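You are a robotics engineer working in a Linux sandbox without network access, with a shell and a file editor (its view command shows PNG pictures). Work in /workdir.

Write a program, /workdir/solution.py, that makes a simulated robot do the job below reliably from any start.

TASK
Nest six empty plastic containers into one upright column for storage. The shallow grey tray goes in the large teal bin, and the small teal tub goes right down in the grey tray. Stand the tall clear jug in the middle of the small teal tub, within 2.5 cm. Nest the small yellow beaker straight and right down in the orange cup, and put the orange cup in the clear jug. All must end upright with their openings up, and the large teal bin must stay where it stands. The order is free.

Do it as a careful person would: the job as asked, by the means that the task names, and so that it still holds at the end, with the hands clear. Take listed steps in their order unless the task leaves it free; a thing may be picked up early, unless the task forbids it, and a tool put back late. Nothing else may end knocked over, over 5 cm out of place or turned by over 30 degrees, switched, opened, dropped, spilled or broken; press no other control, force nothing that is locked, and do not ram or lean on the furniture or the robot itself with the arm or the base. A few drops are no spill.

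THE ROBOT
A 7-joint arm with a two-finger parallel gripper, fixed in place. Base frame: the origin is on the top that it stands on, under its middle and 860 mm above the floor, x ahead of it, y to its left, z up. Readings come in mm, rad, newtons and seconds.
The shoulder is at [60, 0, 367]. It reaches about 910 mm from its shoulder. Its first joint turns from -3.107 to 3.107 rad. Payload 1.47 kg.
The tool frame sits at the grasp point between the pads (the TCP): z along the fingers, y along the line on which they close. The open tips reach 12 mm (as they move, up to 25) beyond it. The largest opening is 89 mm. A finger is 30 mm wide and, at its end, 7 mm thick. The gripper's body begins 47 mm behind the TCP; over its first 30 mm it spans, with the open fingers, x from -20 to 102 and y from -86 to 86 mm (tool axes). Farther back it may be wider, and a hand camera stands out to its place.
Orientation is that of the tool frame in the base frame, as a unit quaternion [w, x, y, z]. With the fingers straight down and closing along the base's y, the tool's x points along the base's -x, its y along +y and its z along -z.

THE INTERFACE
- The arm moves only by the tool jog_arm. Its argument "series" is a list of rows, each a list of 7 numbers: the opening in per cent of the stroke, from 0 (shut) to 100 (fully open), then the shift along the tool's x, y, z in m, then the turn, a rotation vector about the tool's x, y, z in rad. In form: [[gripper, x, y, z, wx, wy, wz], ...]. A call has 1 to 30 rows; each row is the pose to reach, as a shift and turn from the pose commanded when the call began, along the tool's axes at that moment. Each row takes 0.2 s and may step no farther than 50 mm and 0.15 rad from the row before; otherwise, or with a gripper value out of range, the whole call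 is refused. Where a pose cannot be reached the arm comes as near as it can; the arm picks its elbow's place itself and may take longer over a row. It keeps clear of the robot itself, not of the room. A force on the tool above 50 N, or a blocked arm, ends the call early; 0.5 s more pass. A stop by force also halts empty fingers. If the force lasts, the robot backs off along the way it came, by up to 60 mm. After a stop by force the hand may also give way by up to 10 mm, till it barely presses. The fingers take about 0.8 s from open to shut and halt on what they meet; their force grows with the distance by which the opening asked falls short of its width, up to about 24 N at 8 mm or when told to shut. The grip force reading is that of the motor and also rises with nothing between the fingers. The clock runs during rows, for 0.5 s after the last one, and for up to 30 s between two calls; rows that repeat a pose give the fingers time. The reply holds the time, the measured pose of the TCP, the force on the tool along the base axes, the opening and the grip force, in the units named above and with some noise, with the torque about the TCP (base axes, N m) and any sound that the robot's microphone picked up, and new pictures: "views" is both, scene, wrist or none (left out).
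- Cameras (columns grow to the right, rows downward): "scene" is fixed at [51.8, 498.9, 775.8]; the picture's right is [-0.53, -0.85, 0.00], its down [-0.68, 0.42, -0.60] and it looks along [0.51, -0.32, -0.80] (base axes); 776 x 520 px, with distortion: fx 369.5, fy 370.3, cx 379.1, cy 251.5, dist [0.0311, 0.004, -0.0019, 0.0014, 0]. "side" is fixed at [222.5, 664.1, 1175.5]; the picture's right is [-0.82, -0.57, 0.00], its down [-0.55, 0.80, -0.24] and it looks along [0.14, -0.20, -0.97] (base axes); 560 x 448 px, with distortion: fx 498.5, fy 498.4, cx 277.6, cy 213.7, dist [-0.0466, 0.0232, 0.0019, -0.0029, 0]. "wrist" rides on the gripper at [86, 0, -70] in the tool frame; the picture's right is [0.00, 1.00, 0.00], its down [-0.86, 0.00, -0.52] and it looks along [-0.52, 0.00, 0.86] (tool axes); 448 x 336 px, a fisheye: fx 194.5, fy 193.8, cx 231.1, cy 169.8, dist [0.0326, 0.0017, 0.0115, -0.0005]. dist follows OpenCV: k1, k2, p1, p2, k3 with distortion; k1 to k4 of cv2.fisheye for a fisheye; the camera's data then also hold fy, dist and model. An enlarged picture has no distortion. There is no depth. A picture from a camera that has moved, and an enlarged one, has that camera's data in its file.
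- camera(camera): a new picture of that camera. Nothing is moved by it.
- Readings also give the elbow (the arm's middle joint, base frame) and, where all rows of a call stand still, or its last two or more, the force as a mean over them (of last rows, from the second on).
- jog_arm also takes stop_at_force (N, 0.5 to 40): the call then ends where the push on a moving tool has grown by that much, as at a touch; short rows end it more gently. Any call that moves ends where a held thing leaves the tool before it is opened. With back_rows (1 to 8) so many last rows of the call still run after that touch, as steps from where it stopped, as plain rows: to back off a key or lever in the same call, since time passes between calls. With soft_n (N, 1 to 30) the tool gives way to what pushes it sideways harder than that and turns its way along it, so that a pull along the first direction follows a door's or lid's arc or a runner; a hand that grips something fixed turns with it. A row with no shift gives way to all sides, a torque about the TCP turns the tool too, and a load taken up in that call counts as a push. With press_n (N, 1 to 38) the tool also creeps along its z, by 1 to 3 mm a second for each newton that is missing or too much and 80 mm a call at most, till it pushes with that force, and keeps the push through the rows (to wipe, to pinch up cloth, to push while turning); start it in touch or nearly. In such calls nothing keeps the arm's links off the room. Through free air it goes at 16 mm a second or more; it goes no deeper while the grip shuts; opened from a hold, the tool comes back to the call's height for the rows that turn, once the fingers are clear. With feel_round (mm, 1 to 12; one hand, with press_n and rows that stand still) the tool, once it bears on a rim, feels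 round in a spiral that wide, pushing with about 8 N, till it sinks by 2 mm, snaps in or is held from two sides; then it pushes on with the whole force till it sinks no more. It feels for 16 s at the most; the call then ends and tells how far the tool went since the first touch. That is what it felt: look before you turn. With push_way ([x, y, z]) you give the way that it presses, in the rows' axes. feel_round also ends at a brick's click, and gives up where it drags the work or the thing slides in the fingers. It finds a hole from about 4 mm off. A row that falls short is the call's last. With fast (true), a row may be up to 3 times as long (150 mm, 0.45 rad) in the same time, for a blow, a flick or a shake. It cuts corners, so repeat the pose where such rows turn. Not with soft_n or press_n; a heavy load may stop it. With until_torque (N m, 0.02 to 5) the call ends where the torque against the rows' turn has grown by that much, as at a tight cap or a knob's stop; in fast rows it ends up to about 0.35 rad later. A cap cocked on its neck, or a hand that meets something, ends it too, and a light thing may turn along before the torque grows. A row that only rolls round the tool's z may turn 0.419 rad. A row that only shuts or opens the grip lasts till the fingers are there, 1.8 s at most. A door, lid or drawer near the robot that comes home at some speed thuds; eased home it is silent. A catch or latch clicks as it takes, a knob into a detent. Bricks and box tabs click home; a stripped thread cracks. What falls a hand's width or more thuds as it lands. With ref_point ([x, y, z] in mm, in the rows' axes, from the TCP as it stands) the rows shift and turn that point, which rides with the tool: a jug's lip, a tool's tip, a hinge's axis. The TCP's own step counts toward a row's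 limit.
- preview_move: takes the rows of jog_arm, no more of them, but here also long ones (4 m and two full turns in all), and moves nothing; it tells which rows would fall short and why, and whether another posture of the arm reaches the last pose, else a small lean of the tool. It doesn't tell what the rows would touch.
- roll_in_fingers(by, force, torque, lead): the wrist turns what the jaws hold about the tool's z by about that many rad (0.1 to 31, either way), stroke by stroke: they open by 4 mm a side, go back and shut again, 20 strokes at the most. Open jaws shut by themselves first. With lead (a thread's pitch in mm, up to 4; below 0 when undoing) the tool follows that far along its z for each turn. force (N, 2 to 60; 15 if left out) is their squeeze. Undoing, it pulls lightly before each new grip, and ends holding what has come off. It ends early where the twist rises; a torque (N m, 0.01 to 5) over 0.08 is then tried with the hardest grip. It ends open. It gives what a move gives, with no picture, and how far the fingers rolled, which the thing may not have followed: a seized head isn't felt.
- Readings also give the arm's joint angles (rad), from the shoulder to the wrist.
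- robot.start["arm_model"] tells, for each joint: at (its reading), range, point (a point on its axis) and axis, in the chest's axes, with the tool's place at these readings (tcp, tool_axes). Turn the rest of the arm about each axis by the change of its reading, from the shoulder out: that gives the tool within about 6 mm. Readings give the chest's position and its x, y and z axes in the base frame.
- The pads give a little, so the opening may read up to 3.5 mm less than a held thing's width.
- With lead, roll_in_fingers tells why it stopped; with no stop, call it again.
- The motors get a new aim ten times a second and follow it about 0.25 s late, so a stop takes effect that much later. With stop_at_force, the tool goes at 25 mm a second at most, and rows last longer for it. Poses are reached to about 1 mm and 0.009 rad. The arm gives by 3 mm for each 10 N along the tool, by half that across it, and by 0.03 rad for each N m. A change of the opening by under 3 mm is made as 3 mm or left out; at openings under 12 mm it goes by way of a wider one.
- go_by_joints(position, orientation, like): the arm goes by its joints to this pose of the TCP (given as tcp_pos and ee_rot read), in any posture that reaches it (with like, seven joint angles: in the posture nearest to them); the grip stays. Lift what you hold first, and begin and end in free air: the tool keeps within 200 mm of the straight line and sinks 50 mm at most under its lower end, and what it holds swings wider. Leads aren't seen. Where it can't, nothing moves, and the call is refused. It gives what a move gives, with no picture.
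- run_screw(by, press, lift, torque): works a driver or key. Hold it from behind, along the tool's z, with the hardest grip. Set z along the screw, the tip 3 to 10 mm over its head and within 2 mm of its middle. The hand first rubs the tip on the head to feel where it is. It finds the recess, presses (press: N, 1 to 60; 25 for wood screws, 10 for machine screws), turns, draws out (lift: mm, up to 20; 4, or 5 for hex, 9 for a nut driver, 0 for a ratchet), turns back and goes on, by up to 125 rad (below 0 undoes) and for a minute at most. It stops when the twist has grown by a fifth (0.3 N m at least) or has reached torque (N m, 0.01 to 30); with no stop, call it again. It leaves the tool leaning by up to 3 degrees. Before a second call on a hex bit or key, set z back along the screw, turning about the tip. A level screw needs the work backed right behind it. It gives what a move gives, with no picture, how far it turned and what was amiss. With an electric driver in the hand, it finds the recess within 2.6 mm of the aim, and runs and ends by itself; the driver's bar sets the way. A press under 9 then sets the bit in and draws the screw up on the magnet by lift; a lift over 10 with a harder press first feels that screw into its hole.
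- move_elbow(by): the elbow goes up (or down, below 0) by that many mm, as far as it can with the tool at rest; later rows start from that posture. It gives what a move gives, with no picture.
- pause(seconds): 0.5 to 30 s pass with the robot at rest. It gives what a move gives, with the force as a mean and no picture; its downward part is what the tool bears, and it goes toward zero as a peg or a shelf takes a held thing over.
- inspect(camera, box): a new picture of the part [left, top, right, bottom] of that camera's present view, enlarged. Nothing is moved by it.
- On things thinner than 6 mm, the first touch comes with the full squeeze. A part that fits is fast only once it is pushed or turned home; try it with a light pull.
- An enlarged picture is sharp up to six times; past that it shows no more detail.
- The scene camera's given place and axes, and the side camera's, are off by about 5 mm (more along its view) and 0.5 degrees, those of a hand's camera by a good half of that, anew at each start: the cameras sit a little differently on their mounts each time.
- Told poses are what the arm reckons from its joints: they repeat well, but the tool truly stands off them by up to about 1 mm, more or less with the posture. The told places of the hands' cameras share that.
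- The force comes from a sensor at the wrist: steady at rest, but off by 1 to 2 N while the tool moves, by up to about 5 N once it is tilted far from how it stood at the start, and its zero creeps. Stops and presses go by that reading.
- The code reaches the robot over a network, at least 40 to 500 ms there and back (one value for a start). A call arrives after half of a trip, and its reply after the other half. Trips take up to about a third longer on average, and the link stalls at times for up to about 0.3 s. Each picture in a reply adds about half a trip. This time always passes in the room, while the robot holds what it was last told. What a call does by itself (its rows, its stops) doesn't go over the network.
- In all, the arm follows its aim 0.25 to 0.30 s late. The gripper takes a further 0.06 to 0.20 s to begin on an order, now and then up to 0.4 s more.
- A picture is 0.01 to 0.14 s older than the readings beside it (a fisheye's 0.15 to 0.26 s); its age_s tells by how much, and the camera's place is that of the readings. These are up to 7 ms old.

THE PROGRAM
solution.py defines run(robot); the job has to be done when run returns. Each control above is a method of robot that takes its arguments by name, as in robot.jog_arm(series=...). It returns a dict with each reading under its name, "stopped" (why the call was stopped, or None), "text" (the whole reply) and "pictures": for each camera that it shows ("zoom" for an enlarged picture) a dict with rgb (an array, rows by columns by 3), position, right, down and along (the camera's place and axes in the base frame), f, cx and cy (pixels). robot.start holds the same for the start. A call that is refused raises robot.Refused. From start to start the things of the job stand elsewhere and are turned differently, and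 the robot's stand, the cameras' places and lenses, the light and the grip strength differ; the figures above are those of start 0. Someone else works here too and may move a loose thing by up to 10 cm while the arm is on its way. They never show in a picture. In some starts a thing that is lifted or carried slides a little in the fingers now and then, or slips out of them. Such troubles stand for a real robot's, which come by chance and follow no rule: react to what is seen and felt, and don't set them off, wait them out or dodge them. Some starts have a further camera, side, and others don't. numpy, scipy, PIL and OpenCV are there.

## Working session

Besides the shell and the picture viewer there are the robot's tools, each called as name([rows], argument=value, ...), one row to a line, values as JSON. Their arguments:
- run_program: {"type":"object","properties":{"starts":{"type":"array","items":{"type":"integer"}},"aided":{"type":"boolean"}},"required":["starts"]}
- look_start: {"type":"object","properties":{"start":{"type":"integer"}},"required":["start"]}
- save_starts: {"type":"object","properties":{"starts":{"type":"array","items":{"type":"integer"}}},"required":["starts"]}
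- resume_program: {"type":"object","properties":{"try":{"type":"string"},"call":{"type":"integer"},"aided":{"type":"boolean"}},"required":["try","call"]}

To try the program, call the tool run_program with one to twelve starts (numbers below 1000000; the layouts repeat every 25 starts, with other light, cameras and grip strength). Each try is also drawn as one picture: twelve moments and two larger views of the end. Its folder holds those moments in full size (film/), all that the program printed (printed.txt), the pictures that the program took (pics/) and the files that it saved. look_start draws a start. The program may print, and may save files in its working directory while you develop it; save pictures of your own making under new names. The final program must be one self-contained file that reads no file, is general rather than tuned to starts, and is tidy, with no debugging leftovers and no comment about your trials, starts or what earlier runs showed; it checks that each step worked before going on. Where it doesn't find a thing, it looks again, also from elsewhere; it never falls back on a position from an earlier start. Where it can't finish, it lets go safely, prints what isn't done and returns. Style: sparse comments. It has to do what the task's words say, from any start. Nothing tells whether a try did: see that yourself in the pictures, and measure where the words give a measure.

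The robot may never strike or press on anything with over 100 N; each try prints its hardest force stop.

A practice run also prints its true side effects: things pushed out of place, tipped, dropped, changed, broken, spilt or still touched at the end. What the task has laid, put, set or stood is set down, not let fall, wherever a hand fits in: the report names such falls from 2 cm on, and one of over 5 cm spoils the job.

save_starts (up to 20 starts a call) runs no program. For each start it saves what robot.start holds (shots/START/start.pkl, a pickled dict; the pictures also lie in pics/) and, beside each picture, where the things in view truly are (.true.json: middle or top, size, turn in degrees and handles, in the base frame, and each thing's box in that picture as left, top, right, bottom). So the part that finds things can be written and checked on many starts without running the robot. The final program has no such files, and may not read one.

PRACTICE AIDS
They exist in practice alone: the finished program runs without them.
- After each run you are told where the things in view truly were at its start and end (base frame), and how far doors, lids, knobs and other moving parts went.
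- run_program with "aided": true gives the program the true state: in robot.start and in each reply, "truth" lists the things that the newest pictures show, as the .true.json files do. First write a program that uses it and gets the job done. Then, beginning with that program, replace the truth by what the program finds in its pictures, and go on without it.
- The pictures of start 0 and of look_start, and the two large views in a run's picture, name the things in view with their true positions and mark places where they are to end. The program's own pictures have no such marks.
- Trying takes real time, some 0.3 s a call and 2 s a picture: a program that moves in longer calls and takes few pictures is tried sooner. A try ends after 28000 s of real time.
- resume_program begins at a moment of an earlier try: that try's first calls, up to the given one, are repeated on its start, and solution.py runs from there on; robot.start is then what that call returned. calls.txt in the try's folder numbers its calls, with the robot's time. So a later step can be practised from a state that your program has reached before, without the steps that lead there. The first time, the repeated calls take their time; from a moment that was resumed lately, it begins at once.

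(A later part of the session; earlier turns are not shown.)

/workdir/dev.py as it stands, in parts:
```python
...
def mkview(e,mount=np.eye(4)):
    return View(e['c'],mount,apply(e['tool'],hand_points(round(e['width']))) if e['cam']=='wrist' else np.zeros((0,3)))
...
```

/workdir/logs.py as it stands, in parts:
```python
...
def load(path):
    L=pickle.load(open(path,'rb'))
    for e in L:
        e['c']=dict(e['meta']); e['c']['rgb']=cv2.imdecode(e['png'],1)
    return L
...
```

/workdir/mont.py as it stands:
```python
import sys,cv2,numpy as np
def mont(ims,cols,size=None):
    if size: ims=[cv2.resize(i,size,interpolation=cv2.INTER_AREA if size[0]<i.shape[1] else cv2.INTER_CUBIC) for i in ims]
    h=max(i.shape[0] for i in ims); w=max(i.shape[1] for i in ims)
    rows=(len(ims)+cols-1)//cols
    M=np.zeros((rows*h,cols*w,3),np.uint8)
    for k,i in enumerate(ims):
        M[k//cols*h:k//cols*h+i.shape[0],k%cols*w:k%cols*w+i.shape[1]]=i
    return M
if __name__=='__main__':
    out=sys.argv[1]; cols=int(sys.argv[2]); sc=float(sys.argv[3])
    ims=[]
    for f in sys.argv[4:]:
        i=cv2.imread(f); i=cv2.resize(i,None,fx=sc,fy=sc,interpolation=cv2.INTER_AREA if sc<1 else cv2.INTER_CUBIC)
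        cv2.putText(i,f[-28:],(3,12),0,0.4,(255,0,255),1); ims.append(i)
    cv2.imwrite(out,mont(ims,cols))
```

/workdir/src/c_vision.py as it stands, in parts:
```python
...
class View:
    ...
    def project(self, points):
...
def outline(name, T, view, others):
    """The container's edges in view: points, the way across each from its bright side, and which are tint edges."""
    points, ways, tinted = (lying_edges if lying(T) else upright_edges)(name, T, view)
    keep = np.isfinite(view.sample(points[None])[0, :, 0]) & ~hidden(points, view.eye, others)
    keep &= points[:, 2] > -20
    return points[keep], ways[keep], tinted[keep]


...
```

```bash
cd /workdir && cut -c1-190 runs/042_start1035/say.txt | sed 's/  */ /g' | grep -v " look \| square_up" | sed -n 1,140p | grep -n "" | sed -n '1,140p' | awk '/nest tray/{f=1} f' | head -90
```

```text
5: 177 nest tray bin
6: 185 hover tray
7: 191 fit #15 hover tray s0.82 n336 [ 1.4 -0.1 -0.7 0. -0. 0.1] [899.5 -61.3 17.1] y122 t0.0 TRUE [898.0, -63.0, 20.0] y122 t0
8: 191 -> grip cost 5.5 roll 32 slant 21/21 wd 624 hold [94. 39. 37.]
9: 191 pick tray
10: 200 -> (2.8, [-0.4, 0.4, -1.6])
11: 200 fit #16 watch_load tray s0.67 n230 [ 3.1 0.3 0.8 0.4 -6.4 0.4] [901.2 -59.9 40.7] y122 t3.0 TRUE [898.0, -63.0, 44.0] y122 t0
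12: 200 fit #16 watch_load tray s0.66 n230 [ 3.1 0.3 0.8 0.4 -6.4 0.4] [901.2 -59.9 40.7] y122 t3.0 TRUE [898.0, -63.0, 44.0] y122 t0
13: 200 fit #16 watch_load tray s0.67 n231 [ 3.3 0.3 0.8 0.4 -6.7 0.4] [901.3 -59.8 40.6] y122 t3.1 TRUE [898.0, -63.0, 44.0] y122 t0
14: 205 fit #17 watch_load tray s0.82 n236 [ 2.1 -0.4 -0.2 0.5 -10.6 -0.2] [799. 190.6 129.8] y-172 t5.0 TRUE [800.0, 185.0, 133.0] y-172 t1
15: 205 fit #17 watch_load tray s0.78 n240 [ 3.6 -0.4 -0.3 0.6 -13. -0.2] [798.8 191.4 129.7] y-172 t6.2 TRUE [800.0, 185.0, 133.0] y-172 t1
16: 205 fit #17 watch_load tray s0.81 n237 [ 2. -0.5 -0.1 0.5 -10.4 -0.2] [799. 190.5 129.8] y-172 t4.9 TRUE [800.0, 185.0, 133.0] y-172 t1
17: 205 fit #17 watch_target bin s0.75 n84 [-2.6 0.5 0. 0. -0. -0.7] [810.4 192.4 27.3] y8 t0.0 TRUE [811.0, 191.0, 30.0] y-172 t0
18: 205 line_up tray bin
19: 208 fit #18 watch_load tray s0.72 n244 [ 5.5 0.1 -0.3 0.3 -8.1 0.3] [805.8 194. 91.3] y-172 t3.8 TRUE [807.0, 186.0, 94.0] y-172 t4
20: 208 fit #18 watch_load tray s0.72 n244 [ 5.5 0.1 -0.3 0.3 -8.1 0.3] [805.8 194. 91.3] y-172 t3.8 TRUE [807.0, 186.0, 94.0] y-172 t4
21: 208 fit #18 watch_load tray s0.74 n242 [ 5.1 0.2 -0.2 0.3 -7.4 0.3] [805.9 193.8 91.3] y-172 t3.5 TRUE [807.0, 186.0, 94.0] y-172 t4
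22: 208 fit #18 watch_target bin s0.61 n93 [-2.5 1.4 0. -0. -0. 0.2] [810.3 193.3 27.3] y8 t0.0 TRUE [811.0, 191.0, 30.0] y-172 t0
23: 210 fit #19 watch_load tray s0.68 n244 [ 2.4 0.1 -0.2 -0.3 -4. -0.1] [813.1 193.5 91.5] y-172 t1.8 TRUE [814.0, 184.0, 93.0] y-172 t7
24: 210 fit #19 watch_load tray s0.70 n245 [ 1.9 0.1 -0.2 -0.2 -3.2 -0. ] [813.1 193.2 91.3] y-172 t1.4 TRUE [814.0, 184.0, 93.0] y-172 t7
25: 210 fit #19 watch_load tray s0.70 n245 [ 2. 0.1 -0.2 -0.3 -3.3 -0.1] [813.1 193.2 91.4] y-172 t1.5 TRUE [814.0, 184.0, 93.0] y-172 t7
26: 210 fit #19 watch_target bin s0.76 n97 [-2.4 1.9 0. 0. -0. 0.8] [810.4 193.9 27.3] y8 t0.0 TRUE [811.0, 191.0, 30.0] y-172 t0
27: 213 -> goal [727.1 130.7 32.5] wd 621
28: 213 stop: stopped in row 13: the force on the tool changed by as much as was asked; the commanded po [727.3, 130.6, 44.4] [-0.4, 0.2, 0.2] 3.1 
29: 218 fit #20 watch_load tray s0.72 n245 [ 1. -0.1 -0.2 -0.3 -1.1 0.1] [812.8 192.9 91.5] y-172 t0.3 TRUE [814.0, 183.0, 93.0] y-172 t9
30: 218 fit #20 watch_load tray s0.72 n245 [ 1. -0.1 -0.2 -0.3 -1.1 0.1] [812.8 192.9 91.5] y-172 t0.3 TRUE [814.0, 183.0, 93.0] y-172 t9
31: 218 fit #20 watch_load tray s0.71 n242 [-1.6 -0.1 0.2 0.1 2.8 0.2] [813. 191.3 91. ] y-172 t1.6 TRUE [814.0, 183.0, 93.0] y-172 t9
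32: 218 fit #20 watch_target bin s0.56 n95 [-2.4 1.7 -0. 0. -0. 0.4] [810.4 193.7 27.3] y8 t0.0 TRUE [811.0, 191.0, 30.0] y-172 t0
33: 218 line_up tray bin
34: 218 RAISED in line_up Trouble('there is no way to seat the tray')
35: 218 RAISED in nest Trouble('there is no way to seat the tray')
36: 218 recover
37: 227 release
38: 228 -> ([817.2, -1.8, 49.9], [-0.4, 0.1, 0.4])
39: 232 review
40: 239 -> [-0. -0.4 -0. 2.1 0. 1.4 -0. ]
41: 253 fit #24 shows cup s0.97 n145 [ 2.9 5. 0.9 -0. -0. 0. ] [357.2 55.8 39.1] y0 t0.0 TRUE [356.0, 54.0, 44.0] y-149 t0
42: 253 fit #24 shows cup s0.97 n145 [ 2.9 5. 1.3 -0. -0. -0. ] [357.2 55.8 39.5] y0 t0.0 TRUE [356.0, 54.0, 44.0] y-149 t0
43: 253 fit #24 shows cup s0.97 n145 [-0. 0. 0.4 -0. -0. -0. ] [357.2 55.8 39.5] y0 t0.0 TRUE [356.0, 54.0, 44.0] y-149 t0
44: 253 fit #24 shows beaker s0.95 n75 [ 0.1 0.7 1.2 0. -0. -0. ] [357.1 55.9 35.7] y0 t0.0 TRUE [356.0, 54.0, 43.0] y122 t0
45: 253 fit #24 shows beaker s0.95 n75 [ 0. 0.7 2.5 0. -0. -0. ] [357. 55.9 37. ] y0 t0.0 TRUE [356.0, 54.0, 43.0] y122 t0
46: 253 fit #24 shows beaker s0.95 n75 [-0. -0. 1.4 0. -0. 0. ] [357. 55.9 37. ] y0 t0.0 TRUE [356.0, 54.0, 43.0] y122 t0
47: 253 nest tray bin
48: 261 hover tray
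49: 268 fit #27 hover tray s0.77 n313 [ 1.1 -0.1 -0.3 0. -0. 0. ] [898.6 -61. 17.3] y122 t0.0 TRUE [897.0, -63.0, 20.0] y122 t0
50: 268 -> grip cost 6.8 roll 31 slant 28/28 wd 629 hold [94. 11. 36.]
51: 268 pick tray
52: 276 -> (2.8, [-0.4, 0.2, -1.5])
53: 276 fit #28 watch_load tray s0.42 n209 [ 2.2 0.1 2.8 0.3 -8.1 -0.1] [900.7 -59.5 39.3] y122 t4.0 TRUE [897.0, -63.0, 44.0] y122 t1
54: 276 fit #28 watch_load tray s0.42 n209 [ 2.2 0.1 2.8 0.3 -8.1 -0.1] [900.7 -59.5 39.3] y122 t4.0 TRUE [897.0, -63.0, 44.0] y122 t1
55: 276 fit #28 watch_load tray s0.29 n247 [-0.7 0.1 10.8 0.4 -0. 0.1] [902.6 -58.3 31.5] y122 t0.4 TRUE [897.0, -63.0, 44.0] y122 t1
56: 282 fit #29 watch_load tray s0.49 n213 [ 4.5 0.1 3.7 -0.4 -11.6 0.2] [805.1 195.7 132. ] y-172 t5.5 TRUE [806.0, 187.0, 139.0] y-172 t4
57: 282 fit #29 watch_load tray s0.49 n213 [ 4.5 0.1 3.7 -0.4 -11.6 0.2] [805.1 195.7 132. ] y-172 t5.5 TRUE [806.0, 187.0, 139.0] y-172 t4
58: 282 fit #29 watch_load tray s0.67 n203 [-2.3 0.2 -0.5 -0.8 8.3 -0.4] [806. 190.9 134.9] y-172 t4.0 TRUE [806.0, 187.0, 139.0] y-172 t4
59: 282 fit #29 watch_target bin s0.57 n76 [-2.4 0.4 0. -0. -0. -1.3] [810.6 192.7 27.9] y7 t0.0 TRUE [811.0, 191.0, 30.0] y-172 t0
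60: 282 line_up tray bin
61: 284 fit #30 watch_load tray s0.71 n195 [ 1.2 -0.6 -1.8 0.5 -1.7 0.4] [798. 190.5 92.6] y-172 t1.1 TRUE [799.0, 187.0, 95.0] y-172 t1
62: 284 fit #30 watch_load tray s0.71 n194 [ 1.1 -0.6 -1.7 0.5 -1.3 0.4] [798. 190.5 92.6] y-172 t1.0 TRUE [799.0, 187.0, 95.0] y-172 t1
63: 284 fit #30 watch_load tray s0.72 n194 [ 1.3 -0.6 -1.8 0.4 -1.9 0.4] [798. 190.5 92.6] y-172 t1.2 TRUE [799.0, 187.0, 95.0] y-172 t1
64: 284 fit #30 watch_target bin s0.57 n76 [-2.5 0.7 0. -0. -0. -0.1] [810.4 193. 27.9] y8 t0.0 TRUE [811.0, 191.0, 30.0] y-172 t0
65: 286 -> goal [708.6 165.3 37.9] wd 601
66: 290 stop: stopped in row 8: the force on the tool changed by as much as was asked; the commanded pos [708.5, 165.5, 38.4] [-0.1, -0.1, -0.9] 2.8 
67: 292 release
68: 293 -> ([708.5, 165.7, 38.4], [-0.2, -0.2, -0.1])
69: 302 nest tub tray
70: 308 fit #33 shows cup s0.97 n145 [-0. -0. 0. -0. 0. -0.] [357.1 55.7 39.4] y0 t0.0 TRUE [356.0, 54.0, 44.0] y-149 t0
71: 308 fit #33 shows cup s0.97 n145 [-0. -0. 0. -0. 0. -0.] [357. 55.7 39.5] y0 t0.0 TRUE [356.0, 54.0, 44.0] y-149 t0
72: 308 fit #33 shows cup s0.97 n145 [-0. -0. 0. -0. 0. -0.] [357. 55.7 39.5] y-0 t0.0 TRUE [356.0, 54.0, 44.0] y-149 t0
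73: 308 fit #33 shows beaker s0.95 n75 [0. 0. 0. 0. 0. 0.] [356.9 55.9 37. ] y0 t0.0 TRUE [356.0, 54.0, 43.0] y122 t0
74: 308 fit #33 shows beaker s0.95 n75 [0. 0. 0. 0. 0. 0.] [356.9 55.9 37. ] y0 t0.0 TRUE [356.0, 54.0, 43.0] y122 t0
75: 308 fit #33 shows beaker s0.95 n75 [0. 0. 0. 0. 0. 0.] [356.9 55.9 37. ] y0 t0.0 TRUE [356.0, 54.0, 43.0] y122 t0
76: 312 hover tub
77: 320 fit #35 hover tub s0.73 n323 [ 0.5 1.1 -0.9 -0. -0. -0. ] [571.2 -54.6 27.2] y122 t0.0 TRUE [571.0, -55.0, 30.0] y-58 t0
78: 320 -> grip cost 0.1 roll 30 slant 0/0 wd 395 hold [84. -0. 64.]
79: 320 pick tub
80: 327 -> (2.8, [-0.1, 0.2, -1.4])
81: 327 fit #36 watch_load tub s0.62 n233 [-0.3 0.3 0.7 0.2 0.3 0.5] [570.7 -54.7 51.4] y122 t0.4 TRUE [571.0, -55.0, 55.0] y-58 t0
82: 327 fit #36 watch_load tub s0.63 n232 [-0.3 0.3 0.7 0.2 0.3 0.5] [570.7 -54.7 51.5] y122 t0.4 TRUE [571.0, -55.0, 55.0] y-58 t0
83: 327 fit #36 watch_load tub s0.62 n232 [-0.3 0.3 0.7 0.1 0.3 0.5] [570.7 -54.7 51.4] y122 t0.3 TRUE [571.0, -55.0, 55.0] y-58 t0
84: 333 fit #37 watch_load tub s0.66 n241 [ 0.6 -0.4 4.4 1. 0.2 0.3] [800.6 188.1 138.3] y-172 t0.5 TRUE [801.0, 187.0, 141.0] y8 t0
85: 333 fit #37 watch_load tub s0.62 n243 [ 0.7 -0.5 4.4 1.2 0.1 0.5] [800.5 188. 138.1] y-173 t0.6 TRUE [801.0, 187.0, 141.0] y8 t0
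86: 333 fit #37 watch_load tub s0.59 n242 [ 0.6 -0.4 4.4 1.1 0.2 0.4] [800.6 188.1 138.2] y-172 t0.6 TRUE [801.0, 187.0, 141.0] y8 t0
87: 333 fit #37 watch_target tray s0.89 n95 [ 2.3 -0.5 -0. 0. -0. -0.9] [798.9 188.6 21.5] y-172 t0.0 TRUE [800.0, 187.0, 24.0] y-172 t0
88: 333 line_up tub tray
89: 335 fit #38 watch_load tub s0.45 n245 [ 0.5 0. -0.3 0.5 0.3 -0.1] [800.9 188.6 101.5] y-172 t0.2 TRUE [802.0, 187.0, 105.0] y8 t0
90: 335 fit #38 watch_load tub s0.45 n245 [ 0.5 0. -0.3 0.5 0.3 -0.1] [800.9 188.6 101.5] y-172 t0.2 TRUE [802.0, 187.0, 105.0] y8 t0
91: 335 fit #38 watch_load tub s0.45 n245 [ 0.5 0. -0.3 0.5 0.3 -0.1] [800.9 188.6 101.5] y-172 t0.2 TRUE [802.0, 187.0, 105.0] y8 t0
92: 335 fit #38 watch_target tray s0.93 n105 [ 1.8 -0.8 -0. 0. -0. -0.5] [799.4 189. 21.5] y-172 t0.0 TRUE [800.0, 187.0, 24.0] y-172 t0
93: 338 -> goal [718.8 176.1 74.4] wd 604
94: 341 stop: stopped in row 8: the force on the tool changed by as much as was asked; the commanded pos [719.6, 176.1, 74.1] [0.1, 0.4, 0.4] 2.8 
```

```bash
cd /workdir && cat src/c_vision.py | sed -n 1,330p; ls *.py
```

```text
# ---------------------------------------------------------------- seeing

# Per colour: weights on red, green and blue whose least sum is its tint, and the share of the brightness that counts.
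TINTS = {
    "teal": ([[-1.0, 0.5, 0.5]], 0.20),
    "grey": ([[-0.65, 0.0, 1.0], [0.8, 0.0, -0.36]], 0.15),
    "blue": ([[-0.15, -0.85, 1.0]], -0.03),
    "orange": ([[1.0, -1.0, -0.3]], 0.15),
    "yellow": ([[-0.5, 1.5, -1.25]], 0.22),
}
# Corners of a lip's cross-section, outward from the wall and up from the rim.
BEAD = np.array([[-3.2, -1.7], [-2.7, -0.5], [-1.6, 0.0], [-0.5, -0.5], [0.0, -1.7]])
BEVEL = np.array([[-2.1, -1.3], [-1.3, 0.1], [3.1, -3.6]])
LIPS = {"cup": BEVEL, "beaker": BEVEL, "jug": np.array([[0.0, -3.6], [-0.2, -0.3], [3.3, -3.5]])}


def tint(rgb, colour):
    return (rgb @ np.float32(TINTS[colour][0]).T).min(-1)


def likeness(rgb, colour):
    share = tint(rgb, colour) / (rgb.max(-1) + 20)
    return np.clip(0.5 + (share - TINTS[colour][1]) / 0.12, 0, 1)


class View:
    """A picture with its camera. What lies outside the lens or behind these points of the hand is NaN."""

    def __init__(self, picture, mount=np.eye(4), hand=np.zeros((0, 3))):
        self.lens = picture
        told = np.eye(4)
        told[:3] = np.column_stack([picture[key] for key in ("right", "down", "along", "position")])
        self.pose = told @ mount
        self.rgb = cv2.GaussianBlur(np.float32(picture["rgb"][..., :3]), (0, 0), 0.6)
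        shown = np.ones(self.rgb.shape[:2], np.uint8)
        if picture.get("model") == "fisheye":
            lit = cv2.findNonZero(np.uint8(cv2.blur(self.rgb.max(-1), (5, 5)) > 12))
            shown = cv2.erode(cv2.fillConvexPoly(shown * 0, cv2.convexHull(lit), 1), np.ones((11, 11), np.uint8))
        hand = hand[(hand - self.eye) @ self.pose[:3, 2] > 30]
        for (u, v), distance in zip(self.project(hand), np.linalg.norm(hand - self.eye, axis=1)):
            cv2.circle(shown, (int(u), int(v)), int(6 * picture["f"] / distance), 0, -1)
        self.rgb[shown == 0] = np.nan

    @property
    def eye(self):
        return self.pose[:3, 3]

    def project(self, points):
        x, y, z = np.moveaxis(apply(inv(self.pose), points), -1, 0)
        k = self.lens.get("dist")
        if self.lens.get("model") == "fisheye":
            r = np.hypot(x, y) + 1e-9
            angle = np.minimum(np.arctan2(r, z), 1.7)
            stretch = angle * np.polyval([*k[::-1], 1], angle ** 2) / r
            a, b = x * stretch, y * stretch
        else:
            a, b = x / np.maximum(z, 1e-3), y / np.maximum(z, 1e-3)
            if k is not None:
                r = np.minimum(a * a + b * b, 2.5)
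                stretch = np.polyval([k[4], k[1], k[0], 1], r) + 2 * (k[2] * b + k[3] * a)
                a, b = a * stretch + k[3] * r, b * stretch + k[2] * r
        f = self.lens["f"]
        return np.stack([f * a + self.lens["cx"], self.lens.get("fy", f) * b + self.lens["cy"]], -1)

    def sample(self, points):
        """Colours at a grid of points; NaN outside the picture."""
        pixels = np.float32(np.clip(self.project(points), -10, 9999))
        return cv2.remap(self.rgb, pixels, None, cv2.INTER_LINEAR, borderValue=(np.nan,) * 3)


def upright_edges(name, T, view):
    """The rim, foot and floor of a container that is seen from above."""
    shape, eye = SHAPES[name], apply(inv(T), view.eye)
    foot, out = shape.ring(0, 0, max(2.5, shape.span / 25))
    section = LIPS.get(name, BEAD)
    lip = foot[:, None] + out[:, None] * section[:, :1] + UP * (shape.height + section[:, 1:])

    def across(points):
        return unit(np.cross(points - eye, np.cross(UP, out)))

    def beyond(a, b):
        return ((a - eye) * across(b)).sum(1)

    extent = (lip * across(lip.mean(1))[:, None]).sum(2)
    outer, inner = (lip[np.arange(len(lip)), pick(extent, 1)] for pick in (np.argmax, np.argmin))
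    bottom = foot - out * (shape.taper * shape.height + 0.6) + UP * 0.5
    floor = foot - out * 4.4 + UP * 5.5
    backed = beyond(bottom, outer) > 1
    clear, everywhere = name == "jug", np.ones(len(foot), bool)
    through = floor + (eye - floor) * (shape.height - FLOOR) / (eye[2] - FLOOR)
    edges = [(outer, 1, ~backed | clear, everywhere), (inner, -1, everywhere & clear, everywhere),
             (bottom, 1, everywhere, (beyond(bottom, outer) > 3) & (not clear)),
             (floor, 1, ~everywhere, (shape.outside(through) < -WALL - 4) & (not shape.round))]
    points = apply(T, np.vstack([p[shown] for p, _, _, shown in edges]))
    ways = np.vstack([sign * across(p)[shown] for p, sign, _, shown in edges]) @ T[:3, :3].T
    return points, ways, np.concatenate([kind[shown] for _, _, kind, shown in edges])


def lying_edges(name, T, view):
    """The silhouette of a round container on its side."""
    shape = SHAPES[name]
    rings = [shape.ring(0.5, -shape.taper * shape.height - 0.6), shape.ring(shape.height, -1.3),
             shape.ring(shape.height - 3.6, 1.0)]
    corners = apply(T, np.vstack([ring for ring, _ in rings]))
    corners = corners[cv2.convexHull(np.float32(view.project(corners)), returnPoints=False)[:, 0]]
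    sides = [np.linspace(a, b, int(np.linalg.norm(b - a) / 2.5) + 2) for a, b in zip(corners, np.roll(corners, -1, 0))]
    points, along = np.vstack([side[:-1] for side in sides]), np.vstack([np.diff(side, axis=0) for side in sides])
    return points, unit(np.cross(along, points - view.eye)), np.ones(len(points), bool)


def outline(name, T, view, others):
    """The container's edges in view: points, the way across each from its bright side, and which are tint edges."""
    points, ways, tinted = (lying_edges if lying(T) else upright_edges)(name, T, view)
    keep = np.isfinite(view.sample(points[None])[0, :, 0]) & ~hidden(points, view.eye, others)
    keep &= points[:, 2] > -20
    return points[keep], ways[keep], tinted[keep]


def contrast(view, colour, points, ways, tinted, offsets):
    """How clearly an edge of this colour shows at each offset across each expected edge."""
    along = np.cross(unit(points - view.eye), ways)
    lines = points[:, None] + ways[:, None] * offsets[:, None]
    rgb = sum(view.sample(lines + s * along[:, None]) for s in (-1, 0, 1)) / 3
    pixel = np.median(np.linalg.norm(points - view.eye, axis=1)) / view.lens["f"]
    step = offsets[1] - offsets[0]
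    width = max(0.7, 0.8 * pixel, step) / step
    taps = np.arange(-int(2.5 * width), int(2.5 * width) + 1)
    side = np.maximum(-taps, 0) * np.exp(-0.5 * (taps / width) ** 2)
    before, after = (correlate1d(rgb, w / side.sum(), axis=1, mode="nearest") for w in (side, side[::-1]))
    fall = np.where(tinted[:, None], tint(before, colour) - tint(after, colour), (before - after).mean(-1))
    level = (before + after).max(-1) / 2 + 40
    inward = int(width + 0.5)
    alike = maximum_filter1d(np.nan_to_num(likeness(before, colour)), 2 * inward + 1, origin=inward)
    return np.nan_to_num(np.maximum(fall, 0) / level), alike


class Fit:
    """A container's pose fitted to its edges in a view.

    It may shift along and turn about the axes of frame; slack says how readily, in mm at its edge.
    """

    def __init__(self, name, T, view, others, frame, slack, span):
        self.name, self.start, self.view, self.others, self.frame = name, T, view, others, frame
        self.lever = SHAPES[name].span
        self.slack, self.change = np.array(slack, float), np.zeros(6)
        self.support = self.count = 0
        while span >= 2:
            self.search(np.flatnonzero(self.slack >= 50), span)
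            self.search(np.flatnonzero((self.slack >= 10) & (self.slack < 50)), 2 * span)
            span /= 2.5
        for window in (2.0, 1.2, 1.2):
            self.refine(window)

    @property
    def pose(self):
        moved = shift(*self.change[:3]) @ turn(*self.change[3:] / self.lever)
        return self.frame @ moved @ inv(self.frame) @ self.start

    def merit(self):
        return self.support ** 2 * self.count

    def scan(self, offsets):
        """For each edge point: a pixel's size there, how it moves with the pose, and what shows across it."""
        points, ways, tinted = outline(self.name, self.pose, self.view, self.others)
        if len(points) < 10:
            return None
        pixel = np.linalg.norm(points - self.view.eye, axis=1) / self.view.lens["f"]
        local, way = apply(inv(self.frame), points) - self.change[:3], ways @ self.frame[:3, :3]
        slopes = np.hstack([way, np.cross(local, way) / self.lever])
        return pixel, slopes, *contrast(self.view, SHAPES[self.name].colour, points, ways, tinted, offsets)

    def search(self, axes, span):
        step = max(0.4, span / 16) if self.slack[axes].max(initial=0) >= 50 else max(0.4, span / 40)
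        if not len(axes) or not (scan := self.scan(step * np.arange(-40, 41))):
            return
        _, slopes, fall, alike = scan
        merit = maximum_filter1d(alike * fall / (fall + 0.12), 3)
        grid = np.array(list(product(np.linspace(-span, span, 15), repeat=len(axes))))
        places = np.clip(np.rint(grid @ slopes[:, axes].T / step).astype(int) + 40, 0, 80)
        scores = merit[np.arange(len(merit)), places].mean(1) - 0.02 * np.linalg.norm(grid, axis=1) / span
        self.change[axes] += grid[scores.argmax()]

    def refine(self, window):
        offsets = 0.25 * np.arange(-32, 33)
        self.support = self.count = 0
        if not (scan := self.scan(offsets)):
            return
        pixel, slopes, fall, alike = scan
        width = window * np.maximum(1, pixel)
        crest = (fall >= maximum_filter1d(fall, 5)) * fall * alike
        best = (crest * np.exp(-0.5 * (offsets / width[:, None]) ** 2)).argmax(1)
        strength, miss = crest[np.arange(len(best)), best], offsets[best]
        weights = (strength / (strength + 0.1)) ** 2 / (1 + (2 * miss / width) ** 2) / (0.5 + pixel) ** 2
        self.change += np.linalg.solve(slopes.T @ (weights[:, None] * slopes) + np.diag(self.slack ** -2),
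                                       slopes.T @ (weights * miss) - self.change / self.slack ** 2)
        # Support is the share of edges found, among those that fix the least certain direction.
        found = (strength > 0.03) & (np.abs(miss) < 1.3 * width)
        level = slopes[:, np.flatnonzero(self.slack >= 50)[:2]]
        self.support = eigvalsh(level[found].T @ level[found] + 3 * np.eye(2), level.T @ level + 5 * np.eye(2))[0]
        self.count = len(miss)


def rim_edges(name, view, plane):
    """For each of TURNS, a map of the edges of the container's colour that face that way in this plane."""
    colour, small, large = SHAPES[name].colour, np.ones((3, 3), np.uint8), np.ones((7, 7), np.uint8)
    rgb = view.sample(plane)
    gate = cv2.erode(np.float32(np.isfinite(rgb[..., 0])), large)
    rgb = cv2.GaussianBlur(np.nan_to_num(rgb), (0, 0), 0.7)
    shade = tint(rgb, colour)
    if name == "jug":
        shade = 2 * cv2.morphologyEx(shade, cv2.MORPH_TOPHAT, large)
    else:
        gate *= cv2.dilate(cv2.erode(likeness(rgb, colour), small), large)
    gx, gy = (-cv2.Sobel(shade, cv2.CV_32F, k, 1 - k) / 4 / (rgb.max(-1) + 40) for k in (1, 0))
    size = np.hypot(gx, gy) + 1e-6
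    merit = gate * size / (size + 0.1)
    facing = (np.maximum((gx * c + gy * s) / size, 0) for c, s in np.float32([np.cos(TURNS), np.sin(TURNS)]).T)
    return np.array([cv2.dilate(merit * (f * f) * (f * f), small) for f in facing])


def candidates(name, views, centre=(500, 0), reach=(500, 900), count=3, cell=3.0):
    """The likeliest upright poses of a container in this part of the bench, best first."""
    shape = SHAPES[name]
    xs, ys = (np.arange(c - r, c + r, cell) for c, r in zip(centre, reach))
    plane = np.dstack([*np.meshgrid(xs, ys), np.full((len(ys), len(xs)), shape.height)])
    maps = sum(rim_edges(name, view, plane) for view in views)
    pad = int(shape.span / cell) + 3
    maps = np.pad([cv2.GaussianBlur(m, (0, 0), 1) for m in maps], ((0, 0), (pad, pad), (pad, pad)))
    points, normals = shape.ring(0, 3 if shape.round else 0, shape.span / 7)
    yaws = [0] if shape.round else np.arange(0, 180, 4) * DEG
    scores = np.zeros((len(yaws), len(ys), len(xs)), np.float32)
    for score, yaw in zip(scores, yaws):
        ways = np.rint((np.arctan2(normals[:, 1], normals[:, 0]) + yaw) / TURNS[1]).astype(int) % len(TURNS)
        for way, (i, j, _) in zip(ways, np.rint(apply(turn(z=yaw), points) / cell).astype(int) + pad):
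            score += maps[way, j:j + len(ys), i:i + len(xs)] / len(points)
    best, found = scores.max(0), []
    for _ in range(count):
        j, i = np.unravel_index(best.argmax(), best.shape)
        found.append(shift(xs[i], ys[j]) @ turn(z=yaws[scores[:, j, i].argmax()]))
        cv2.circle(best, (int(i), int(j)), int(25 / cell), -1, -1)
    return found

colstat.py
dev.py
ed.py
ex1.py
ex2.py
ex3.py
ex4.py
lib0.py
logs.py
mont.py
plantest.py
solution.py
summ.py
t_1010.py
t_1010b.py
t_1020.py
t_301.py
t_57.py
t_all.py
t_askew.py
t_coarse.py
t_coarse2.py
t_dbg.py
t_f.py
t_false.py
t_far.py
t_fit.py
t_g.py
t_geom.py
t_hand.py
t_held.py
t_held2.py
t_lean.py
t_lie.py
t_lie2.py
t_mount.py
t_moved.py
t_mover.py
t_moves.py
t_ped.py
t_reach.py
t_res.py
t_route.py
t_shows.py
t_slide.py
t_stand.py
t_stand2.py
t_v.py
t_view.py
t_wb.py
tab.py
```

```bash
cd /workdir && cat src/a_geom.py
```

```text
"""Nest six containers: beaker in cup, cup in jug, tray in bin, tub in tray, jug in tub.

Lengths are in mm and poses are 4x4 matrices in the base frame. A container's
frame sits at the middle of its underside, with z towards its opening.
"""
from collections import namedtuple
from contextlib import suppress
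from functools import lru_cache
from itertools import combinations_with_replacement, product

import cv2
import numpy as np
from scipy.linalg import eigvalsh
from scipy.ndimage import correlate1d, maximum_filter1d
from scipy.spatial.transform import Rotation

DEG = np.pi / 180
WALL = 3.0
FLOOR = 4.0
TAPER = 3 * DEG
STROKE = 89.0
SHOULDER = np.array([60.0, 0.0, 367.0])
UPPER_ARM, FOREARM = 298.0, 351.0
WRIST_RANGE = (135.0, 642.0)
ELBOW_ROOM = 105.0
MAX_ROLL = 140 * DEG
MAX_SLANT = 57 * DEG
PLATE = (np.array([-137.0, -130.0, 60.0]), np.array([142.0, 217.0, 100.0]))
PEDESTAL = 130.0
POLE = np.array([-100.0, 175.0, 0.0])
CAMERA = np.array([86.0, 0.0, -70.0])
FINGERS_DOWN = np.diag([1.0, -1.0, -1.0, 1.0])
UP = np.array([0.0, 0.0, 1.0])


class Trouble(Exception):
    """A step did not go as planned and has to be tried afresh."""


class NoWay(Trouble):
    """No clear pose or route was found."""


class Short(Trouble):
    """The arm did not get to where it was sent."""


class Lost(Exception):
    """The job cannot go on."""


# ---------------------------------------------------------------- poses

def shift(x=0.0, y=0.0, z=0.0):
    T = np.eye(4)
    T[:3, 3] = x, y, z
    return T


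def turn(x=0.0, y=0.0, z=0.0):
    T = np.eye(4)
    T[:3, :3] = cv2.Rodrigues(np.array([x, y, z], float))[0]
    return T


def inv(T):
    return np.linalg.inv(T)


def apply(T, points):
    return points @ T[:3, :3].T + T[:3, 3]


def rotvec(T):
    return Rotation.from_matrix(T[:3, :3]).as_rotvec()


def wrap(angle):
    return (angle + np.pi) % (2 * np.pi) - np.pi


def unit(v):
    return v / (np.linalg.norm(v, axis=-1, keepdims=True) + 1e-12)


def apart(A, B):
    """Distance and angle between two poses."""
    return np.linalg.norm(A[:3, 3] - B[:3, 3]), np.linalg.norm(rotvec(inv(A) @ B))


def slant(T):
    return np.arccos(np.clip(T[2, 2], -1, 1))


def heading(T):
    """The turn about the vertical that is left when the slant is taken out."""
    return np.arctan2(T[1, 0] - T[0, 1], T[0, 0] + T[1, 1])


def upright(T):
    return shift(*T[:3, 3]) @ turn(z=heading(T))


def lying(T):
    return slant(T) > 60 * DEG


def blend(A, B, t):
    T = A @ turn(*(t * rotvec(inv(A) @ B)))
    T[:3, 3] = (1 - t) * A[:3, 3] + t * B[:3, 3]
    return T


def polar(T):
    x, y = T[:2, 3] - SHOULDER[:2]
    return np.hypot(x, y), np.arctan2(y, x)


def roll(tool):
    """How far the hand's camera is turned from pointing away from the base."""
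    return wrap(heading(tool @ FINGERS_DOWN) - polar(tool)[1])


def posture(tool):
    """How far the wrist is from the shoulder, and how near the elbow may swing to the pole behind it."""
    axis = tool[:3, 2]
    wrist = tool[:3, 3] - 247 * axis - SHOULDER
    wrist -= 76 * unit(wrist - (wrist @ axis) * axis)
    d = np.linalg.norm(wrist)
    bend = np.arccos(np.clip((UPPER_ARM ** 2 + d ** 2 - FOREARM ** 2) / (2 * UPPER_ARM * d), -1, 1))
    back = -UPPER_ARM * np.cos(np.arcsin(wrist[2] / d) + bend)
    r, azimuth = polar(shift(*POLE))
    aside = max(0, abs(wrap(np.arctan2(-wrist[1], -wrist[0]) - azimuth)) - 25 * DEG)
    return d, np.hypot(r - back * np.cos(aside), back * np.sin(aside))


# ---------------------------------------------------------------- shapes

class Shape:
    """An open container: a rounded box, or a tapered round one if it has no width."""

    def __init__(self, colour, length, width, height):
        self.colour, self.height = colour, height
        self.round = width is None
        self.half = np.array([length, width or length]) / 2
        self.corner = length / 2 if self.round else 7.0
        self.taper = np.tan(TAPER) if self.round else 0.0
        self.wall = WALL + 0.05 * self.corner if self.round else WALL
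        self.span = self.corner if self.round else np.linalg.norm(self.half)
        self.surface = np.vstack([self.ring(z, self.taper * (z - height), 12)[0]
                                  for z in np.linspace(0, height, 2 + height // 30)])

    def ring(self, z, grow=0.0, spacing=4.0):
        """Points round the outline at height z, and their outward normals."""
        if self.round:
            a = np.linspace(0, 2 * np.pi, int(2 * np.pi * self.corner / spacing), endpoint=False)
            normals = np.stack([np.cos(a), np.sin(a), 0 * a], 1)
            return normals * (self.corner + grow) + [0, 0, z], normals
        points, normals = [], []
        for k in range(4):
            out, along = turn(z=k * np.pi / 2)[:3, :2].T
            reach = self.half[1 - k % 2] - self.corner + min(grow, 0)
            for s in np.linspace(-reach, reach, int(2 * reach / spacing) + 1):
                points.append(out * (self.half[k % 2] + grow) + along * s + [0, 0, z])
                normals.append(out)
        return np.array(points), np.array(normals)

    def middle(self, T):
        return apply(T, np.array([0, 0, self.height / 2]))

    def on_side(self, x, y, yaw):
        """The pose of a round container that lies here on the bench, with its opening towards yaw."""
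        level = self.corner - self.taper * self.height / 2 - 1
        return shift(x, y, level) @ turn(z=yaw) @ turn(y=np.pi / 2 - TAPER) @ shift(z=-self.height / 2)

    def outside(self, points):
        """Level distance of points from the outer wall; negative within it."""
        q = np.abs(points[..., :2]) - (self.half - self.corner)
        d = np.linalg.norm(np.maximum(q, 0), axis=-1) + np.minimum(q.max(-1), 0) - self.corner
        return d + self.taper * (self.height - np.clip(points[..., 2], 0, self.height))

    def distance(self, points):
        d, z = self.outside(points), points[..., 2]

        def slab(side, top):
            up = np.abs(z - top / 2) - top / 2
            return np.hypot(np.maximum(side, 0), np.maximum(up, 0)) + np.minimum(np.maximum(side, up), 0)

        return np.minimum(slab(np.abs(d + self.wall / 2) - self.wall / 2, self.height), slab(d, FLOOR))


SHAPES = {
    "bin": Shape("teal", 300, 200, 60),
    "tray": Shape("grey", 190, 150, 40),
    "tub": Shape("teal", 170, 130, 60),
    "jug": Shape("blue", 110, None, 150),
    "cup": Shape("orange", 70, None, 80),
    "beaker": Shape("yellow", 60, None, 70),
}
STEPS = [("beaker", "cup"), ("cup", "jug"), ("tray", "bin"), ("tub", "tray"), ("jug", "tub")]
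SMALL = ("cup", "beaker")


def holds(outer, inner, poses):
    """Whether one container stands within another, directly or not."""
    if outer == inner or outer not in poses or inner not in poses:
        return False
    local = (inv(poses[outer]) @ poses[inner])[:3, 3]
    return SHAPES[inner].span < SHAPES[outer].span and SHAPES[outer].outside(local) < -15 and -8 < local[2] < 40


def around(name, poses):
    """The poses of all but this container and its contents."""
    return {n: T for n, T in poses.items() if n != name and not holds(name, n, poses)}


def hidden(points, eye, poses):
    """Which points lie behind a wall or the floor of these containers."""
    behind = np.zeros(len(points), bool)
    for name, T in poses.items():
        shape, back = SHAPES[name], inv(T)
        start, end = apply(back, points), apply(back, eye)
        low, high = (np.clip((z - start[:, 2]) / (end[2] - start[:, 2]), 0, 1) for z in (0, shape.height))
        t = np.linspace(low, high, 10).T[..., None]
        d = shape.outside(start[:, None] * (1 - t) + end * t)
        behind |= (low != high) & (d.min(1) < 4) & ((d.max(1) > -shape.wall) | (start[:, 2] < 0))
    return behind


# ---------------------------------------------------------------- the hand

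def linkage(opening):
    """Angle of a knuckle, and y and z of the joint that carries its finger."""
    angle = np.arcsin((opening / 2 - 9) / 55)
    return angle, 35 + 55 * np.sin(angle), 55 * np.cos(angle) - 90.9


def tip(opening):
    return linkage(opening)[2] + 60.5


@lru_cache(maxsize=None)
def hand_points(opening):
    """Points on the surface of the hand, in the tool frame."""
    def line(a, b, spacing):
        return np.linspace(a, b, int(np.linalg.norm(np.subtract(a, b)) / spacing) + 2)

    angle, y, z = linkage(opening)
    bend = [(35 + 55.5 * np.sin(angle + a), 55.5 * np.cos(angle + a) - 90.9) for a in (0.42, 0.52)]
    profiles = [((-15, 0, 15), [(y - 26, z + 20), (y - 26, z + 60.5), (y - 19.7, z + 60.5), (y - 19.7, z + 20)]),
                ((-8, 8), [(y - 13.5, z + 50), (y - 13.5, z + 20), (y - 10, z + 18.5), (y + 4, z + 4),
                           *bend, (45, -90)])]
    half = [(x, *p) for xs, corners in profiles for x in xs
            for a, b in zip(corners, corners[1:]) for p in line(a, b, 5)]
    for depth, dx, dy in ((-47, 17, 42), (-55, 20, 49), (-80, 25, 50), (-110, 31, 48), (-150, 38, 38),
                          (-200, 42, 42), (-250, 45, 45)):
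        corners = [(-dx, 0), (-dx, dy - 6), (6 - dx, dy), (dx - 6, dy), (dx, dy - 6), (dx, 0)]
        half += [(*p, depth) for a, b in zip(corners, corners[1:]) for p in line(a, b, 15)]
    brackets = [((-52, -80), (-52, -125)), ((-30, -80), (-52, -80)), ((70, -78), (100, -60)),
                ((100, -60), (116, -88)), ((70, -78), (85, -104)), ((85, -95), (35, -130))]
    half += [(p[0], w, p[1]) for a, b in brackets for p in line(a, b, 10) for w in (5, 16)]
    half = np.array(half)
    return np.vstack([half, half * [1, -1, 1]])


def clearance(points, poses):
    """Least distance from the points to the containers and the robot's stand."""
    low, high = PLATE
    beyond = np.maximum(low - points, points - high)
    least = (np.linalg.norm(np.maximum(beyond, 0), axis=1) + np.minimum(beyond.max(1), 0)).min()
    least = min(least, np.hypot(*(points[:, :2] - SHOULDER[:2]).T).min() - 60,
                np.hypot(*points[points[:, 2] < low[2], :2].T).min(initial=np.inf) - PEDESTAL)
    for name, T in poses.items():
        shape = SHAPES[name]
        local = (points - T[:3, 3]) @ T[:3, :3]
        local = local[(local[:, 2] < shape.height + 60) & (np.abs(local[:, :2]).max(1) < shape.half[0] + 60)]
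        if len(local):
            least = min(least, shape.distance(local).min())
    return min(least, 60.0)


def hand_clearance(tool, opening, poses, side=UP):
    """Clearance of the hand as it comes to this pose in a straight line from that side."""
    points = apply(tool, hand_points(round(opening)))
    return min(4 * (points[:, 2].min() - 3), clearance(np.vstack([points + d * side for d in (0, 12, 30, 70)]), poses))
```

```bash
cd /workdir && cat logs.py; echo ------; cat t_held2.py; echo -----; ls runs/*/log.pkl | wc -l; ls runs/*/log.pkl | cut -d/ -f2 | cut -c1-3 | sort | uniq -c | tr '\n' ' '; nproc
```

```text
import pickle, glob, cv2, numpy as np
def load(path):
    L=pickle.load(open(path,'rb'))
    for e in L:
        e['c']=dict(e['meta']); e['c']['rgb']=cv2.imdecode(e['png'],1)
    return L
ALL=sorted(glob.glob('runs/00[78]_start*/log.pkl'),key=lambda p:int(p.split('start')[1].split('/')[0]))
------
from dev import *
PINCHED=(50,1.5,50,2,50,2)
R={}
for p in sorted(glob.glob('runs/01[0159]_*/log.pkl'))[int(sys.argv[1])::2]:
    L=load(p)
    for i,e in enumerate(L):
        if not e['load'] or e['cam']!='wrist' or 'watch' not in e['tag'] and 'insert' not in e['tag']: continue
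        n=next(iter(e['load'])); v=mkview(e,e['mount']); tool=e['tool']; t=tt(e['truth'],n)
        if not t: continue
        fs=[Fit(n,tool@e['load'][n],v,e['poses'],tool,PINCHED,s) for s in (4,10,25)]
        R.setdefault(n,[]).append([(f.support,np.linalg.norm(f.change),np.linalg.norm(SHAPES[n].middle(f.pose)-t['centre']),abs(slant(f.pose)/DEG-t['tilt'])) for f in fs])
pickle.dump(R,open('/tmp/held%s.pkl'%sys.argv[1],'wb'))
-----
158
      1 003       2 007      10 008       2 009       8 010      12 011      12 015       1 016       1 017       1 018      12 019      12 022      12 023      12 024      12 025       1 026      12 027       1 028       1 029      12 030       1 032       1 036      12 038       6 040       1 042 2
```

```bash
cd /workdir && cat dev.py; cat > t_ov.py <<'E'
from dev import *
L=load('runs/042_start1035/log.pkl')
ims=[]
nominal=L[16]['load']['tray']
for i in (16,20):
    e=L[i]; v=mkview(e,e['mount']); tool=e['tool']
    im=cv2.resize(e['c']['rgb'][...,::-1].copy(),None,fx=4,fy=4,interpolation=cv2.INTER_CUBIC)
    for P,col in ((nominal,(0,255,0)),(L[20]['load']['tray'],(0,0,255))):
        pts,ways,t=outline('tray',tool@P,v,e['poses'])
        for u in v.project(pts): cv2.circle(im,tuple(np.int32((u+.5)*4-.5)),2,col,-1)
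    ims.append(im[:,800:])
cv2.imwrite('/tmp/ov.png',np.hstack(ims))
E
python3 t_ov.py
```

```text
from logs import *
import json, glob, time, sys
from mont import mont
for f in ('a_geom','b_plan','c_vision'):
    try: exec(compile(open(f'src/{f}.py').read(),f,'exec'))
    except FileNotFoundError: pass
TRUE={'bin':'room caddy','tray':'lotion tray','tub':'capsule tub','jug':'litre jug','cup':'measuring cup','beaker':'small beaker'}
def tp(truth,n):
    for t in truth or []:
        if t['name']==TRUE[n] and 'size' in t: return shift(*t['centre'])@turn(z=t['yaw']*DEG)@shift(z=-t['size'][2]/2)
def tt(truth,n):
    for t in truth or []:
        if t['name']==TRUE[n] and 'size' in t: return t
def mkview(e,mount=np.eye(4)):
    return View(e['c'],mount,apply(e['tool'],hand_points(round(e['width']))) if e['cam']=='wrist' else np.zeros((0,3)))
def draw(view,name,T,others={},im=None,sc=1):
    if im is None: im=cv2.resize(np.ascontiguousarray(view.lens['rgb'][...,::-1]),None,fx=sc,fy=sc,interpolation=cv2.INTER_CUBIC)
    p,w,t=outline(name,T,view,others)
    if len(p):
      for q,kk in zip((view.project(p)+.5)*sc-.5,t): cv2.circle(im,(int(round(q[0])),int(round(q[1]))),1,(0,0,255) if kk else (255,0,255),-1)
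    return im
def rest(name): return [99,99,.01,.01,.01,.01 if SHAPES[name].round else 99]

def startview(st,k):
    w,x,y,z=st['ee_rot']; T=shift(*st['tcp_pos']); T[:3,:3]=Rotation.from_quat([x,y,z,w]).as_matrix()
    return View(st['pictures'][k],np.eye(4),apply(T,hand_points(89)))
def wrist_distance(T): return posture(T)[0]
```

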